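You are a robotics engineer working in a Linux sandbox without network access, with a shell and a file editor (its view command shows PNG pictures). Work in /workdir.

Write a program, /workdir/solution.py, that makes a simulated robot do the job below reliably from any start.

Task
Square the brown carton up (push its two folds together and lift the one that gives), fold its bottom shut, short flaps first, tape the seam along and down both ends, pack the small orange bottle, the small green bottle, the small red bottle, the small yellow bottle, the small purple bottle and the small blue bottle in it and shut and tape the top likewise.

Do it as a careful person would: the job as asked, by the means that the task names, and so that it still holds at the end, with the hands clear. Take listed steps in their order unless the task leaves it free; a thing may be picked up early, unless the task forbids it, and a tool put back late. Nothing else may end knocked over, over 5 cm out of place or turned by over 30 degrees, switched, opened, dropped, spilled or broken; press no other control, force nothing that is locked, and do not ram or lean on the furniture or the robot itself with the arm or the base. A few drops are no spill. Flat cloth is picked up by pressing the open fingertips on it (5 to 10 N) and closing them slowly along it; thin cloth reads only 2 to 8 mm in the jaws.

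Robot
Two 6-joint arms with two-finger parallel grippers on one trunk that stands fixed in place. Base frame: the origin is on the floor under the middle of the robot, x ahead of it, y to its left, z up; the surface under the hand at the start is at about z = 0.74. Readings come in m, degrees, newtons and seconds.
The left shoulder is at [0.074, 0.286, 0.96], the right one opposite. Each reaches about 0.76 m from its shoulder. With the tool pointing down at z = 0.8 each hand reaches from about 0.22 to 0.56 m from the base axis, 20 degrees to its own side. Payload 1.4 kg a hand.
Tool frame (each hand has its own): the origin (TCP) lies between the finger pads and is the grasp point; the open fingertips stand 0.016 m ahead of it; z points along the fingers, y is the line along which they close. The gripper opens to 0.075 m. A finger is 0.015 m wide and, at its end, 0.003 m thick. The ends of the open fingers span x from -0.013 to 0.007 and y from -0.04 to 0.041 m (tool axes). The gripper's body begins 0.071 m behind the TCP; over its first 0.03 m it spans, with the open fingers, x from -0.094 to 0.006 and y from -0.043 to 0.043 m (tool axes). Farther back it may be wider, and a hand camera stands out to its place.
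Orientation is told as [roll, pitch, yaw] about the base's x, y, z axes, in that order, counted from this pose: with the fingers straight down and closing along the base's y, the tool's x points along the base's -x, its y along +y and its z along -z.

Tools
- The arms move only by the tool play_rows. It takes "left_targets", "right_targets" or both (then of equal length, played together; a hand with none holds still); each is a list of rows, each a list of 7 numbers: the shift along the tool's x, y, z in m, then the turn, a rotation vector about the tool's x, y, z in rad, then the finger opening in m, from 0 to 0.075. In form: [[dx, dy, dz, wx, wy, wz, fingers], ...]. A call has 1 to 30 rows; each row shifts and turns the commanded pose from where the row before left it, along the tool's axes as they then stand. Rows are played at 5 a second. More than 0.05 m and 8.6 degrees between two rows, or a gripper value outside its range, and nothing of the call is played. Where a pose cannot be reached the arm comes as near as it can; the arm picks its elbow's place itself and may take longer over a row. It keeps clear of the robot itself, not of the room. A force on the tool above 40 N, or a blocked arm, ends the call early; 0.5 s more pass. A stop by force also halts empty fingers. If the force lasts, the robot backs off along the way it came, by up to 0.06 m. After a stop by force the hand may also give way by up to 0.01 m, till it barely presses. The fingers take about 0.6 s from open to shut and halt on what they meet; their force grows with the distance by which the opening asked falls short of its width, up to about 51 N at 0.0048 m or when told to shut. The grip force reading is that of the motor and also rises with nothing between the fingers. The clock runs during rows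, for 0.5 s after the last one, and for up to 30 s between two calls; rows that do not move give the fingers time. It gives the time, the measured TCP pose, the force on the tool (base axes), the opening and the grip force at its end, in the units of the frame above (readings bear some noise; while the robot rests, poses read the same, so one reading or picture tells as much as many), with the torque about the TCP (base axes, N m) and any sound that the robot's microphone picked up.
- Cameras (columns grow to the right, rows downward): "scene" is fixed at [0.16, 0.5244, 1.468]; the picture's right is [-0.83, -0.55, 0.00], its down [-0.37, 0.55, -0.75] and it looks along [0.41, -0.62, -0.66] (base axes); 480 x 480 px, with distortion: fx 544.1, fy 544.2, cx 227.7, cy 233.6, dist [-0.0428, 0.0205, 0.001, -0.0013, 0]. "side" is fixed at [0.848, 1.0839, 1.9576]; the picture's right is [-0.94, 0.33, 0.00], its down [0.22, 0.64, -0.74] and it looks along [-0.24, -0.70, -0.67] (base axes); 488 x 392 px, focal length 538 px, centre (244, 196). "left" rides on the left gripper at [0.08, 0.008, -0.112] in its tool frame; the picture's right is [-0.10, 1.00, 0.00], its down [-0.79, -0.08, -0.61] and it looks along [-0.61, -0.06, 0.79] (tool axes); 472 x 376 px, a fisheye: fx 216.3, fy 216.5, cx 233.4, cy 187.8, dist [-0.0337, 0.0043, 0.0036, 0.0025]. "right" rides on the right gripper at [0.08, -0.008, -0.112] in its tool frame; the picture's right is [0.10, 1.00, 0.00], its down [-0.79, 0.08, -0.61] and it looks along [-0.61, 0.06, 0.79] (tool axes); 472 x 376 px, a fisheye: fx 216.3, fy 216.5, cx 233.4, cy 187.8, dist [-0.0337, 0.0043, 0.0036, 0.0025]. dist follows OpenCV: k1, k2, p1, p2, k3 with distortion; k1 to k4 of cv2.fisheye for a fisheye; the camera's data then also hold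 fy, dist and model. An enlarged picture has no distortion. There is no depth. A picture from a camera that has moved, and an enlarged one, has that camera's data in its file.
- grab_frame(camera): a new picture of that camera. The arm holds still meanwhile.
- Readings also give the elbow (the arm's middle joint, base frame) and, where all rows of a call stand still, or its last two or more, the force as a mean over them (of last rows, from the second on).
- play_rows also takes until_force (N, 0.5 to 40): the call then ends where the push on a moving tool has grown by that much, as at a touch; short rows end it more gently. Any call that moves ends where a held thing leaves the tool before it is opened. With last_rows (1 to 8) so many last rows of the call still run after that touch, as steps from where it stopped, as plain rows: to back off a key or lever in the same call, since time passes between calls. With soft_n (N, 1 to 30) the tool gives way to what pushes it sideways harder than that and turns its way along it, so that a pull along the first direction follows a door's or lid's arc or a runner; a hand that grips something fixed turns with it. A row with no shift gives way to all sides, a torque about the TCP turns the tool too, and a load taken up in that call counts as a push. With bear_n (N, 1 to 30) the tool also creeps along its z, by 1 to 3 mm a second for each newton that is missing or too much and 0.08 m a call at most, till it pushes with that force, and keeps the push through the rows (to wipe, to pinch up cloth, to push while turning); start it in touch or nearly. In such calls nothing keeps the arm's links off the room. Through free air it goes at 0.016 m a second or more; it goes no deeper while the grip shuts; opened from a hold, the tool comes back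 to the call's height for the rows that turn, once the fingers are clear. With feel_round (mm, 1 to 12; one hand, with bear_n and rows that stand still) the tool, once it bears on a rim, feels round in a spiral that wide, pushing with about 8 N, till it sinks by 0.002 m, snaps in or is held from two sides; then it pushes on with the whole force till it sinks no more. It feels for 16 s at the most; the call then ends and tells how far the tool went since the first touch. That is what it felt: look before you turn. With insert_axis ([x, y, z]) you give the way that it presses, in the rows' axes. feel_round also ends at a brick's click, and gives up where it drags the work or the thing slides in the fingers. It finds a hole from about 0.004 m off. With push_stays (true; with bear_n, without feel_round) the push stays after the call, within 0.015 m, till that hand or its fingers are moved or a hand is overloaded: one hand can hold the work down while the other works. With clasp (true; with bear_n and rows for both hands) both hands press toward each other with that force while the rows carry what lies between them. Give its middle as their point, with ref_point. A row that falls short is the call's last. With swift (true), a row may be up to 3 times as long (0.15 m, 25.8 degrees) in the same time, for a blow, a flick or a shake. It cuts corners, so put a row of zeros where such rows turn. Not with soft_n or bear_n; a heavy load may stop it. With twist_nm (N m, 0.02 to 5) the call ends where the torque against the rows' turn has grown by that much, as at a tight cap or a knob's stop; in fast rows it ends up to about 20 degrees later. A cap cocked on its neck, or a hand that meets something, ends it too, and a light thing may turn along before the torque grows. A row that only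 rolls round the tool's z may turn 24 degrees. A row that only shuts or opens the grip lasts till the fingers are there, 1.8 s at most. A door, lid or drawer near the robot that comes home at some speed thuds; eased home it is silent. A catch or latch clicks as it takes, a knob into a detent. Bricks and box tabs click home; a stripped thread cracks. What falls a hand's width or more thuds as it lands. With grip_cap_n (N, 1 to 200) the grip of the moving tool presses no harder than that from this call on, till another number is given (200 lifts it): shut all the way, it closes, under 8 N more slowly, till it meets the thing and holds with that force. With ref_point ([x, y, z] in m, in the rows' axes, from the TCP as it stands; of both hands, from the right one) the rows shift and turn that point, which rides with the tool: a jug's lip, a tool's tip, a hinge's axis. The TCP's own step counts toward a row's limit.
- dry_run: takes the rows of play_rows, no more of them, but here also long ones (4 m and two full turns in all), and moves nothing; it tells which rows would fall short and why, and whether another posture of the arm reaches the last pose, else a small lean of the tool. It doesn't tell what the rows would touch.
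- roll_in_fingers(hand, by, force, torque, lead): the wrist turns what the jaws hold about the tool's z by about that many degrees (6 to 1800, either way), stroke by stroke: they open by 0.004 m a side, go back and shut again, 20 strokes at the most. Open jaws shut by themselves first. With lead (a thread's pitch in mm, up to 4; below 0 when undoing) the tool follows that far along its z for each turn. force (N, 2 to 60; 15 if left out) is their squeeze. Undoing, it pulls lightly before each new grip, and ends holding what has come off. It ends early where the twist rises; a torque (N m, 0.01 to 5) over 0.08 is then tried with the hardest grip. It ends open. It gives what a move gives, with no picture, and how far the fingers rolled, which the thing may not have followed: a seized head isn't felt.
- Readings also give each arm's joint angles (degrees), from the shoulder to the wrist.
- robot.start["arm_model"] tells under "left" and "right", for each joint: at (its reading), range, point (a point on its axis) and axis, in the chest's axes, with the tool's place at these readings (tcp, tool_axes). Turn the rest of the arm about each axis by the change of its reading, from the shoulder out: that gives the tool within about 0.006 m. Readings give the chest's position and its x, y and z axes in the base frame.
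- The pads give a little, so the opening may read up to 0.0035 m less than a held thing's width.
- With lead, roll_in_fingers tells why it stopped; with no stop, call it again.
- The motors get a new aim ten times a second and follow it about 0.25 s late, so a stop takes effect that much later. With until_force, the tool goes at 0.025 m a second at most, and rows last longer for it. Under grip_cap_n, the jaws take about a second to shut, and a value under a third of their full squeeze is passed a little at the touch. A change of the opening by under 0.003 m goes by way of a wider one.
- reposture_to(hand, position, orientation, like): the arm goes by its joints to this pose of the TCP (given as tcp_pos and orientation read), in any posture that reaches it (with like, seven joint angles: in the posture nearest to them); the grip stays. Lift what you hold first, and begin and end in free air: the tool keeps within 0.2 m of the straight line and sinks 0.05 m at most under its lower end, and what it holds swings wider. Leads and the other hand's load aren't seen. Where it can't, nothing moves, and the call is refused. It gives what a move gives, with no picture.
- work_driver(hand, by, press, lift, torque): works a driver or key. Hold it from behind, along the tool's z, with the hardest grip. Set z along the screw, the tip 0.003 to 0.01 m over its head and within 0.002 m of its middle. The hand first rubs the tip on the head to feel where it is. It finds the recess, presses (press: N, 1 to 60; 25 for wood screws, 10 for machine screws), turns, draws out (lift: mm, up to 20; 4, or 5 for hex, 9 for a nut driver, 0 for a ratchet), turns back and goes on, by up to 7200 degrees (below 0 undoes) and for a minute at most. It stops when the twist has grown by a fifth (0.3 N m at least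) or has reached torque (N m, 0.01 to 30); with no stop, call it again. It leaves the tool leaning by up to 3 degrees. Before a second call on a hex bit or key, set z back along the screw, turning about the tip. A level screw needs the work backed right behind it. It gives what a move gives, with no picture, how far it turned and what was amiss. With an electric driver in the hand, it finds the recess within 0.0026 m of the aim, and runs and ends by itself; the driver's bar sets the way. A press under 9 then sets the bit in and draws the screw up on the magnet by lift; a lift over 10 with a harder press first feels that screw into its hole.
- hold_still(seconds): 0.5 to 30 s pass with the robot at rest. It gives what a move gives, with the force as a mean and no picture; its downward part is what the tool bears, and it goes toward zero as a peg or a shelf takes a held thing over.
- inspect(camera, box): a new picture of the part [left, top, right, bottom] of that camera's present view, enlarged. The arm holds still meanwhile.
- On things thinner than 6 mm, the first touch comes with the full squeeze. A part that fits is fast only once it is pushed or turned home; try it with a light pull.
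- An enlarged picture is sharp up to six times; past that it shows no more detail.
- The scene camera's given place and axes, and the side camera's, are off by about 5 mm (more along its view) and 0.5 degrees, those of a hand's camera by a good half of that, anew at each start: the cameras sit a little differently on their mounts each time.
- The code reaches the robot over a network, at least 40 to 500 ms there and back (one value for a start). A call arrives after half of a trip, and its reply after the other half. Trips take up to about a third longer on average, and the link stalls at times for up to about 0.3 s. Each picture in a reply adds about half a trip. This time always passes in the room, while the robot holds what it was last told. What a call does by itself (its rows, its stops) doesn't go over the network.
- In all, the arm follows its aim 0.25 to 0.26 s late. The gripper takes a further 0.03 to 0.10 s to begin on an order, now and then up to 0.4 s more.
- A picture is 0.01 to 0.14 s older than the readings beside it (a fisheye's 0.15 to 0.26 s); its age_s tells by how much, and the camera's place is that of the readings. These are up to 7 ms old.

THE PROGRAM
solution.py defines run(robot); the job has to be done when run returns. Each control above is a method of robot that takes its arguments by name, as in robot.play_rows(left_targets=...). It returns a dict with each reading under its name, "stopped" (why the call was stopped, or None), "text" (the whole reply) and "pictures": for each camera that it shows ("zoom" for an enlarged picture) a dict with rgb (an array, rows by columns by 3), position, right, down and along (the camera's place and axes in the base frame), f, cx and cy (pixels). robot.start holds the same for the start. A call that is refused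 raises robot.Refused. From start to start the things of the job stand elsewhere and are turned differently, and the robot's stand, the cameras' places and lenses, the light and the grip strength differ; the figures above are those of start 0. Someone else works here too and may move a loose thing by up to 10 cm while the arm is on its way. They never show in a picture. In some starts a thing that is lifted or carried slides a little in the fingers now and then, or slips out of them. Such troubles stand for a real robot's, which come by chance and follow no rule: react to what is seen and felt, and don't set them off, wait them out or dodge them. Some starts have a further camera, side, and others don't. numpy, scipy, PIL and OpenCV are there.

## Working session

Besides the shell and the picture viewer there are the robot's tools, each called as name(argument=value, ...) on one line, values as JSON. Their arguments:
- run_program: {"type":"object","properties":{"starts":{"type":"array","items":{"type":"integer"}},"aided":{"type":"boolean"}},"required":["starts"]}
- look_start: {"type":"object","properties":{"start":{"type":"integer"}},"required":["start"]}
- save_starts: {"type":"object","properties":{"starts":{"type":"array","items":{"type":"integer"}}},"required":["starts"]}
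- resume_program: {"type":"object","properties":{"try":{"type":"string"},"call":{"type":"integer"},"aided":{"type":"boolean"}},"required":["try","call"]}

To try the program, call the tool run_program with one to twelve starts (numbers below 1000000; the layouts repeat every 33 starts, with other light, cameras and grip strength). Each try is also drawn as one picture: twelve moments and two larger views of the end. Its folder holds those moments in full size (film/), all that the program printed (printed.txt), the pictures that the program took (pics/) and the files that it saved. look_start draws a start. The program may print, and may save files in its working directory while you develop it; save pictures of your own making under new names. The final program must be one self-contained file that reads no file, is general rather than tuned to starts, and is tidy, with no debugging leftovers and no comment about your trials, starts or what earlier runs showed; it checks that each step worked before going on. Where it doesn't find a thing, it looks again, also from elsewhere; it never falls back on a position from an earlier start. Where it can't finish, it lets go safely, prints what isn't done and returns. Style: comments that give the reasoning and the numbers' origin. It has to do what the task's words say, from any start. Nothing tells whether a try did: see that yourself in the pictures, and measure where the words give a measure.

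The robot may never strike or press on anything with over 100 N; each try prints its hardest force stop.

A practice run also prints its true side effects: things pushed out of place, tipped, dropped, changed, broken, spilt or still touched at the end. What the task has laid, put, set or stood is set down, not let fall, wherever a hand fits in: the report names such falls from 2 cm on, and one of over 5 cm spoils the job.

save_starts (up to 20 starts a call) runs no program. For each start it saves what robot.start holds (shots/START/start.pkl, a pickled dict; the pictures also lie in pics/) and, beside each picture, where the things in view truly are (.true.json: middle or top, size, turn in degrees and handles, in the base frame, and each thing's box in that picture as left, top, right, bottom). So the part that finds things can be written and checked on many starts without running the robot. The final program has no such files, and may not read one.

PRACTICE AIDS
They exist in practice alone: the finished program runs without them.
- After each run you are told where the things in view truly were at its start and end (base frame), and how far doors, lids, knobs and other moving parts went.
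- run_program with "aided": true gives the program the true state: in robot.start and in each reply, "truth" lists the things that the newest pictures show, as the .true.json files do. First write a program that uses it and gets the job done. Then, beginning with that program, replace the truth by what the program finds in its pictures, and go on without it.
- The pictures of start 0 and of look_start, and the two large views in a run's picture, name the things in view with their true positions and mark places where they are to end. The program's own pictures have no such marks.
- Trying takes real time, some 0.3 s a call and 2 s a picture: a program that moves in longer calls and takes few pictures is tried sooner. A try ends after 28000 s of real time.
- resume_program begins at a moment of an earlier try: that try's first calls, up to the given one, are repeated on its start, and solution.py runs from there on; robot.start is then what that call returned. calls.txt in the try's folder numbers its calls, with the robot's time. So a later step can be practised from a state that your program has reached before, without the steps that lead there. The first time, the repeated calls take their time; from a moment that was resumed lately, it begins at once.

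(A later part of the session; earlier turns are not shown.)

```bash
cd /workdir; ls; ls src src/old tools; wc -l src/*.py
```

```text
__pycache__
pics
runs
shots
solution.py
src
start0
tools
v
src:
base.py
dbg.py
devrun.py
gun.py
job1.py
old
see.py

src/old:
base.py
dbg.py
e1.py
e10.py
e11.py
e12.py
e13.py
e14.py
e15.py
e2.py
e3.py
e4.py
e5.py
e6.py
e7.py
e8.py
e9.py
geo.py
gun.py
see.py

tools:
a.py
an.py
b.py
bt.py
c.py
cam.py
fitc.py
jq.py
last
lay.py
looks
mk
mock.py
mont.py
o
opt.py
ov.py
q.py
show
t.py
t2.py
tr.py
vis.py
  455 src/base.py
   98 src/dbg.py
   13 src/devrun.py
   37 src/gun.py
  375 src/job1.py
  303 src/see.py
 1281 total
```

```bash
cd /workdir; cat src/base.py
```

```text
import numpy as np
import cv2
from scipy.optimize import linear_sum_assignment
from scipy.spatial.transform import Rotation

TABLE = 0.74
HANDS = ("left", "right")
SIDE = {"left": 1.0, "right": -1.0}
OPEN = 0.075
X, Y, Z = np.eye(3)
DOWN = np.diag([-1.0, 1.0, -1.0])


def vec(*a):
    return np.array(a, float)


def unit(v):
    v = np.asarray(v, float)
    return v / np.linalg.norm(v)


def rot(axis, deg):
    return Rotation.from_rotvec(unit(axis) * np.radians(deg)).as_matrix()


def pose(p, R=None):
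    T = np.eye(4)
    T[:3, 3] = p
    if R is not None:
        T[:3, :3] = R
    return T


def inv(T):
    return pose(-T[:3, :3].T @ T[:3, 3], T[:3, :3].T)


def apply(T, P):
    return np.asarray(P, float) @ T[:3, :3].T + T[:3, 3]


def shifted(T, d):
    return pose(T[:3, 3] + d, T[:3, :3])


def turned(T, point, axis, deg):
    R = rot(axis, deg)
    return pose(point + R @ (T[:3, 3] - point), R @ T[:3, :3])


def axes(z, x=None, y=None):
    z = unit(z)
    if y is None:
        y = unit(np.cross(z, x))
        return np.column_stack([np.cross(y, z), y, z])
    x = unit(np.cross(y, z))
    return np.column_stack([x, np.cross(z, x), z])


def rotvec(R):
    return Rotation.from_matrix(R).as_rotvec()


def blend(A, B, s):
    w = rotvec(A[:3, :3].T @ B[:3, :3])
    return pose((1 - s) * A[:3, 3] + s * B[:3, 3], A[:3, :3] @ Rotation.from_rotvec(s * w).as_matrix())


def gap(A, B):
    return np.linalg.norm(A[:3, 3] - B[:3, 3]), np.degrees(np.linalg.norm(rotvec(A[:3, :3].T @ B[:3, :3])))


def wrap(deg):
    return (deg + 180.0) % 360.0 - 180.0


def level(v):
    return v * vec(1, 1, 0)


def yaw_of(T):
    return atan2d(T[1, 0], T[0, 0])


def cosd(a):
    return np.cos(np.radians(a))


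def sind(a):
    return np.sin(np.radians(a))


def atan2d(a, b):
    return np.degrees(np.arctan2(a, b))


# Arm lengths, from the joint points in robot.start["arm_model"].
UPPER, FORE, WRIST, FORE_BEND = 0.264, 0.2523, 0.074, 13.76
WRIST_TO_TCP = vec(0.044, 0.0, 0.1665)
LIMITS = np.array([[-148, 173], [-88, 118], [16, 175], [-88, 88], [2, 178], [-118, 118]], float)
TIP = vec(0.0, 0.0, 0.016)


def ik(hand, T):
    s = SIDE[hand]
    R = T[:3, :3]
    w = T[:3, 3] - R @ WRIST_TO_TCP - vec(0.06, 0.3 * s, 0.96)
    az = atan2d(w[1], w[0])
    out, nrm = vec(cosd(az), sind(az), 0), vec(-sind(az), cosd(az), 0)
    z = R[:, 2]
    elev = atan2d(z[2], z @ out)
    if elev > 90:
        elev -= 360
    side = np.degrees(np.arcsin(np.clip(z @ nrm, -1, 1)))
    r, h = w @ out - 0.02 - WRIST * cosd(elev), w[2] - WRIST * sind(elev)
    c = (r * r + h * h - UPPER ** 2 - FORE ** 2) / (2 * UPPER * FORE)
    bend = np.degrees(np.arccos(np.clip(c, -1, 1)))
    up = atan2d(h, r) + atan2d(FORE * sind(bend), UPPER + FORE * cosd(bend))
    j2, j3 = 90 - up, bend + FORE_BEND
    x0 = sind(elev) * out - cosd(elev) * Z
    roll = atan2d(np.cross(x0, R[:, 0]) @ z, x0 @ R[:, 0])
    return vec(-s * az, j2, j3 - 300 * max(c - 1, 0), 90 - j2 - j3 - elev, 90 + s * side, -s * roll)


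def fk(hand, q, points=False):
    s = SIDE[hand]
    az = -s * q[0]
    out, nrm = vec(cosd(az), sind(az), 0), vec(-sind(az), cosd(az), 0)
    def way(e):
        return cosd(e) * out + sind(e) * Z
    elev = 90 - q[1] - q[2] - q[3]
    sh = vec(0.06, 0.3 * s, 0.96) + 0.02 * out
    el = sh + UPPER * way(90 - q[1])
    wr = el + FORE * way(90 + FORE_BEND - q[1] - q[2])
    w = wr + WRIST * way(elev)
    side = s * (q[4] - 90)
    z = cosd(side) * way(elev) + sind(side) * nrm
    x0 = way(elev - 90)
    x = cosd(q[5]) * x0 - s * sind(q[5]) * np.cross(z, x0)
    R = np.column_stack([x, np.cross(z, x), z])
    T = pose(w + R @ WRIST_TO_TCP, R)
    return (T, np.array([sh, el, wr, w])) if points else T


def margin(hand, T):
    """How many degrees the joints are from their limits. A wrist near the shoulder's axis counts as a limit too."""
    q, aside = ik(hand, T), np.hypot(*(apply(T, -WRIST_TO_TCP)[:2] - (0.06, 0.3 * SIDE[hand])))
    bend = q[2] - LIMITS[2, 0]
    return min((q - LIMITS[:, 0]).min(), (LIMITS[:, 1] - q).min(), 400 * (aside - 0.12), max(bend, 0) ** 2 / 45)


def body(hand, T, opening=0.0, held=()):
    """Balls (centres, radii) that cover the hand and the arm."""
    balls = [(-0.044, 0, z, 0.031) for z in (-0.11, -0.14, -0.17)] + [(0.08, 0.008 * SIDE[hand], -0.112, 0.016)]
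    balls += [(x, 0, -0.122, 0.008) for x in (0.02, 0.05)]
    for s in (-1, 1):
        for x, z, r in ((0.0, 0.012, 0.004), (-0.005, -0.01, 0.008), (-0.007, -0.04, 0.012), (-0.03, -0.035, 0.011), (-0.06, -0.058, 0.012)):
            balls.append((x, s * (opening / 2 + 0.5 * r), z, r))
        balls += [(x, s * (0.045 - opening / 4), -0.085, 0.016) for x in (-0.01, -0.044, -0.078)]
    balls = np.array([*balls, *held])
    shoulder, elbow, wrist, centre = fk(hand, ik(hand, T), True)[1]
    across = unit(np.cross(shoulder - vec(0.06, 0.3 * SIDE[hand], 0.96), Z))
    knee = elbow + 0.06 * rot(across, 90 - FORE_BEND) @ unit(wrist - elbow)
    motor = centre + 0.066 * np.cross(across, unit(centre - wrist))
    arm = np.vstack([np.linspace(wrist, motor, 3)[1:], np.linspace(wrist, knee, 6), np.linspace(elbow, shoulder, 5)[:3]])
    return np.vstack([apply(T, balls[:, :3]), arm]), np.r_[balls[:, 3], np.full(len(arm), 0.036)]


def tool(back, left, yaw):
    """The tool's axes when it is turned by yaw and its wrist then leans back (to the robot) and to the left."""
    return Rotation.from_rotvec(np.radians([-left, -back, 0])).as_matrix() @ rot(Z, yaw) @ DOWN


def bearing(hand, p):
    return atan2d(p[1] - 0.3 * SIDE[hand], p[0] - 0.06)


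def reaching(hand, p, lean, turn=0.0):
    """The tool's axes when it leans from p toward its own shoulder, which gives it the longest reach."""
    return rot(Z, bearing(hand, p) + turn) @ tool(lean, 0, 0)


# The table, the plate that the arms stand on, the mast between them, and the side on which the table stands against a wall.
FIXED = [(pose(vec(0.7, 0, TABLE - 0.1)), vec(0.5, 1, 0.1)), (pose(vec(0, 0, 0.88)), vec(0.145, 0.45, 0.03)),
         (pose(vec(0, 0, 1.3)), vec(0.06, 0.06, 0.5)), (pose(vec(0.5, -0.7, 1)), vec(1, 0.2, 1))]


def room(balls, solids):
    """The least distance between balls and boxes (pose, half sizes)."""
    least = 1.0
    for T, half in solids:
        d = np.abs(apply(inv(T), balls[0])) - half
        least = min(least, (np.linalg.norm(np.maximum(d, 0), axis=1) + np.minimum(d.max(1), 0) - balls[1]).min())
    return least


def apart(a, b):
    return (np.linalg.norm(a[0][:, None] - b[0], axis=2) - a[1][:, None] - b[1]).min()


def at(p, R, ref=TIP):
    """The tool pose that has the tool's point ref at p."""
    return pose(np.asarray(p, float) - R @ ref, R)


def project(cam, P):
    d = np.asarray(P, float) - cam["position"]
    x, y, z = d @ cam["right"], d @ cam["down"], d @ cam["along"]
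    if cam.get("model") == "fisheye":
        r = np.maximum(np.hypot(x, y), 1e-9)
        t, k = np.arctan2(r, z), cam["dist"]
        s = t * (1 + k[0] * t ** 2 + k[1] * t ** 4 + k[2] * t ** 6 + k[3] * t ** 8) / r
        a, b = x * s, y * s
    else:
        z = np.maximum(z, 1e-3)
        a, b = x / z, y / z
        if cam.get("model") == "radial":
            k1, k2, p1, p2, k3 = cam["dist"]
            r2 = a * a + b * b
            s = 1 + k1 * r2 + k2 * r2 ** 2 + k3 * r2 ** 3
            a, b = a * s + 2 * p1 * a * b + p2 * (r2 + 2 * a * a), b * s + p1 * (r2 + 2 * b * b) + 2 * p2 * a * b
    return np.stack([cam["f"] * a + cam["cx"], cam.get("fy", cam["f"]) * b + cam["cy"]], -1)


# Joint stiffness (N m / rad) and the lag that friction causes (degrees), from command against reading.
STIFF = vec(80, 80, 80, 10, 10, 10)
LAG = vec(0.37, 1.05, 0.95, 1.15, 0.9, 0.7)
CREEP = vec(6, 10, 8, 3, 4, 2.5)
STRIDE = vec(4.5, 4, 5, 7, 7, 7.5)
NONE = np.zeros(3)


def jacobian(hand, q, ref=TIP):
    T, (shoulder, elbow, wrist, centre) = fk(hand, q, True)
    s, p = SIDE[hand], apply(T, ref)
    across = vec(sind(s * q[0]), cosd(q[0]), 0)
    turns = np.array([-s * Z, across, across, across, s * np.cross(unit(centre - wrist), across), -s * T[:3, 2]])
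    return np.cross(turns, p - np.array([vec(0.06, 0.3 * s, 0), shoulder, elbow, wrist, centre, centre])).T


class Trouble(Exception):
    """A step did not work."""


class Arms:
    def __init__(self, robot):
        self.robot = robot
        self.last = robot.start if "left_tcp_pos" in robot.start else robot.hold_still(seconds=0.5)
        self.cmd, self.goal, self.push, self.lead, self.trim = {}, {}, {}, {}, {}
        self.grip = {h: OPEN if self.width(h) > 0.07 else 0.0 for h in HANDS}
        self.things, self.heard = list, ""
        self.sag = {h: np.zeros(6) for h in HANDS}
        self.off = {h: np.zeros(6) for h in HANDS}
        self.load = {h: (0.0, NONE) for h in HANDS}
        self.point = {h: TIP for h in HANDS}
        self.held = {h: np.zeros((0, 4)) for h in HANDS}
        for h in HANDS:
            self.rebase(h)

    def rebase(self, hand):
        self.cmd[hand], self.goal[hand] = self.reading(hand), self.read(hand)
        self.push[hand], self.trim[hand], self.lead[hand] = NONE, NONE, np.zeros(6)

    def reading(self, hand):
        return pose(self.last[hand + "_tcp_pos"], Rotation.from_euler("xyz", self.last[hand + "_orientation"], degrees=True).as_matrix() @ DOWN)

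    def read(self, hand):
        return fk(hand, ik(hand, self.reading(hand)) + self.off[hand])

    def correct(self, hand, off):
        """Takes a new estimate of how far the joints truly are from their readings; the arm stays where it is."""
        self.goal[hand] = fk(hand, ik(hand, self.goal[hand]) + off - self.off[hand])
        self.off[hand] = off

    def tip(self, hand):
        return apply(self.read(hand), self.point[hand])

    def miss(self, hand):
        return apply(self.goal[hand], self.point[hand]) - self.tip(hand)

    def width(self, hand):
        return self.last[hand + "_grip_width"]

    def force(self, hand):
        return np.array(self.last.get(hand + "_mean force", self.last[hand + "_ft_force"]))

    def command(self, hand, T, push):
        q = ik(hand, T)
        step = q - ik(hand, self.goal[hand])
        if np.abs(step).max() > 1e-6:
            self.lead[hand] = np.clip(step / 0.2 * CREEP, -LAG, LAG)
        self.goal[hand], self.push[hand] = T, push
        weight, middle = self.load[hand]
        torque = jacobian(hand, q, self.point[hand]).T @ push + jacobian(hand, q, middle)[2] * weight
        aim = ik(hand, shifted(T, self.trim[hand])) - self.off[hand] + self.lead[hand] + self.sag[hand] + np.degrees(torque / STIFF)
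        return fk(hand, np.clip(aim, *LIMITS.T))

    def parted(self, aims):
        """The robot refuses commands that bring the arms within 12 mm, though a hand that presses never gets there."""
        for _ in range(4):
            (a, ra), (b, rb) = (body(h, aims.get(h, self.cmd[h]), self.grip[h]) for h in HANDS)
            lack = 0.014 + ra[:, None] + rb - np.linalg.norm(a[:, None] - b, axis=2)
            i, j = np.unravel_index(lack.argmax(), lack.shape)
            if lack[i, j] < 0.001:
                break
            self.parting = max(getattr(self, "parting", 0), lack[i, j])  # DBG
            aims = {h: shifted(T, SIDE[h] * unit(a[i] - b[j]) * lack[i, j] / len(aims)) for h, T in aims.items()}
        return aims

    def eased(self, hand, path):
        """Draws a long last row out, so that the arm does not swing past its end and stick there."""
        before, (T, opening, push) = path[-2][0] if len(path) > 1 else self.goal[hand], path[-1]
        step = np.abs(ik(hand, T) - ik(hand, before)).max()
        shares = (0.5, 0.78, 0.92, 1) if step > 2.5 else (0.55, 0.85, 1) if step > 0.8 else (1,)
        return path[:-1] + [(blend(before, T, s), opening, push) for s in shares]

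    def play(self, paths, again=False):
        """paths: {hand: [(pose, opening, push), ...]}, one entry a row."""
        rows, paths = {h: [] for h in paths}, {h: self.eased(h, p) for h, p in paths.items()}
        for h, p in paths.items():  # DBG
            T = min((r[0] for r in p), key=lambda T: margin(h, T))  # DBG
            if margin(h, T) < -1: print("   limit", h, ik(h, T).round())  # DBG
        for i in range(max(len(p) for p in paths.values())):
            aims = {}
            for h, path in paths.items():
                T, self.grip[h], push = path[min(i, len(path) - 1)]
                aims[h] = self.command(h, T, push)
            aims = self.parted(aims)
            parts = 1 + int(max((gap(self.cmd[h], aims[h]) / vec(0.049, 8.5)).max() for h in paths))
            for h in paths:
                for T in [blend(self.cmd[h], aims[h], (k + 1) / parts) for k in range(parts)]:
                    D = inv(self.cmd[h]) @ T
                    rows[h].append([float(a) for a in (*D[:3, 3], *rotvec(D[:3, :3]), self.grip[h])])
                    self.cmd[h] = T
        if getattr(self, 'parting', 0): print('   parted', self.robot.n + 1, round(self.parting * 1000)); self.parting = 0  # DBG
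        for first in range(0, len(rows[h]), 30):
            self.last = self.robot.play_rows(**{h + "_targets": r[first:first + 30] for h, r in rows.items()})
            self.heard += " ".join(line for line in self.last["text"].split("\n") if "heard" in line)
            stop = self.last["stopped"] or "out of reach" in self.last["text"] and "a pose was out of reach"
            if stop:
                print("!!", self.robot.n, stop[:120], [l[:6] + l[50:] for l in self.last["text"].split("\n") if "reach" in l])  # DBG
                # A hand that presses lags so far that it may be taken for blocked, which takes the push off both.
                if "blocked" in stop and not again and any(self.push[h].any() for h in paths):
                    self.cmd = {h: self.reading(h) for h in HANDS}
                    return self.play({h: [(self.goal[h], self.grip[h], s * self.push[h]) for s in (0.4, 0.7, 1)] for h in HANDS}, True)
                for h in HANDS if "blocked" in stop else paths:
                    self.rebase(h)
                raise Trouble(stop)

    def path(self, hand, goals=None, grip=None, push=NONE, speed=0.15, spin=40.0):
        T, poses, F = self.goal[hand], [], pose(self.point[hand])
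        for G in [T] if goals is None else [goals] if isinstance(goals, np.ndarray) else goals:
            d, a = gap(T, G)
            n = 1 + int(max(d / (0.2 * speed), a / (0.2 * spin), 0 if poses else np.linalg.norm(push - self.push[hand]) / 3))
            poses += [blend(T @ F, G @ F, (i + 1) / n) @ inv(F) for i in range(n)]
            T = G
        pushes = np.linspace(self.push[hand], push, len(poses) + 1)[1:]
        return [(T, self.grip[hand] if grip is None else grip, f) for T, f in zip(poses, pushes)]

    def swing(self, hand, G, grip=None):
        a, b = ik(hand, self.goal[hand]), ik(hand, G)
        n = 1 + int(max((gap(self.goal[hand], G) / vec(0.035, 7)).max(), np.abs(a - b).max() / 7))
        return [(fk(hand, q), self.grip[hand] if grip is None else grip, NONE) for q in np.linspace(a, b, n + 1)[1:]]

    def freedom(self, hand, opening):
        """A function that tells how far a pose is from the things, from the other arm and from the joints' limits."""
        other = HANDS[hand == "left"]
        # A hand that presses is commanded well beyond its true place, and the robot guards the commanded place too.
        arm = [np.concatenate(both) for both in zip(*(body(other, T[other], self.grip[other], self.held[other]) for T in (self.goal, self.cmd)))]
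        things = self.things()

        def free(T):
            balls = body(hand, T, opening, self.held[hand])
            return vec(room(balls, things), room(balls, FIXED), apart(balls, arm) - 0.01, margin(hand, T) / 250)

        return free

    def travel(self, hand, G, grip=None):
        """Goes to G through free air, by a short detour that keeps clear of the things and the other arm."""
        S, self.trim[hand] = self.goal[hand], NONE
        self.grip[hand] = min(self.grip[hand], OPEN if grip is None else grip)
        free = self.freedom(hand, self.grip[hand])
        ends, chance = [(T, free(T) - 0.003) for T in (S, G)], np.random.default_rng(0)
        first, last = ik(hand, S), ik(hand, G)

        def way(via):
            stops = [first, *via, last]
            return [fk(hand, q) for a, b in zip(stops, stops[1:]) for q in np.linspace(a, b, int(1.99 + np.abs((a - b) / STRIDE).max()))[1:]] or [G]

        def cost(via, bound):
            length, lack = np.linalg.norm(np.diff([first, *via, last], axis=0) / STRIDE, axis=1).sum(), 0.0
            for T in sorted(way(via), key=lambda T: chance.random()):
                # Close to the two ends no more room is asked for than they have themselves.
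                lack = max(lack, (np.min([f + 0.25 * gap(T, E)[0] for E, f in ends], axis=0).clip(max=0.025) - free(T)).max())
                if length + 5000 * lack > bound:
                    break
            return length + 5000 * lack, lack, via

        def exits(T):
            ways = [ik(hand, shifted(T, d)) for d in (NONE, -0.06 * T[:3, 2], 0.06 * Z, 0.13 * Z, 0.1 * Z - 0.06 * T[:3, 2])]
            return [(q, q - vec(outward, 0, 0, 0, 0, 0)) for outward in (0, 25, 50) for q in ways]

        best = (1e9,)
        for via in [p + q[::-1] for p in exits(S) for q in exits(G)]:
            best = min(best, cost(np.array(via), best[0]), key=lambda c: c[0])
        for n in range(600):
            if best[1] < n * 1e-5:
                break
            best = min(best, cost(best[2] + chance.normal(size=6) * STRIDE * chance.choice((0.5, 1.5, 4)) * chance.choice(2, (4, 1)), best[0]), key=lambda c: c[0])
        if best[1] > 0.004: print("   tight travel", hand, round(best[1] * 1000), [(f * 1000).round() for _, f in ends])  # DBG
        rows = [(T, self.grip[hand], NONE) for T in way(best[2])]
        self.play({hand: rows if grip is None else self.eased(hand, rows) + [(G, grip, NONE)]})
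        self.learn(hand)

    def move(self, hand, goals=None, **how):
        return self.play({hand: self.path(hand, goals, **how)})

    def both(self, left, right, pushes=(NONE, NONE), grips=(None, None), **how):
        return self.play({h: self.path(h, G, g, f, **how) for h, G, g, f in zip(HANDS, (left, right), grips, pushes)})

    def follow(self, paths, *steered, normal=NONE):
        """Plays the paths, then adds to the steered hands' aim what they have stayed short of it, except along normal."""
        self.play(paths)
        for h in steered:
            trim = self.trim[h] + 0.7 * self.miss(h)
            self.trim[h] = np.clip(trim - (trim @ normal) * normal, -0.025, 0.025)

    def fingers(self, hand, opening):
        self.play({hand: [(self.goal[hand], opening, self.push[hand])]})
        return self.width(hand)

    def ease_off(self, *hands):
        """Takes the push off where the hand is: a fingertip that is lifted while it still sticks drags the carton along."""
        for h in hands:
            self.goal[h], self.trim[h] = shifted(self.goal[h], -self.miss(h)), NONE
        self.play({h: self.path(h) for h in hands})

    def carry(self, hand, balls=np.zeros((0, 4)), point=TIP, weight=0.0, middle=NONE):
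        """Notes what the hand holds (nothing, if nothing is given), in the tool's axes."""
        self.held[hand], self.point[hand], self.load[hand] = balls, point, (weight, middle)

    def learn(self, hand):
        """After a move through free air: what the joints have stayed off their goal is their sag in this posture."""
        e = ik(hand, self.goal[hand]) - ik(hand, self.read(hand))
        self.sag[hand] = np.clip(self.sag[hand] + 0.7 * e, -3, 3)
        return e

    def settle(self, hand, within=0.002):
        for _ in range(3):
            e = self.learn(hand)
            if np.linalg.norm(self.miss(hand)) < within:
                return
            self.lead[hand] = np.where(np.abs(e) > 0.15 * vec(1, 1, 1, 2, 2, 4), np.sign(e) * LAG, 0.5 * self.lead[hand])
            self.fingers(hand, self.grip[hand])
```

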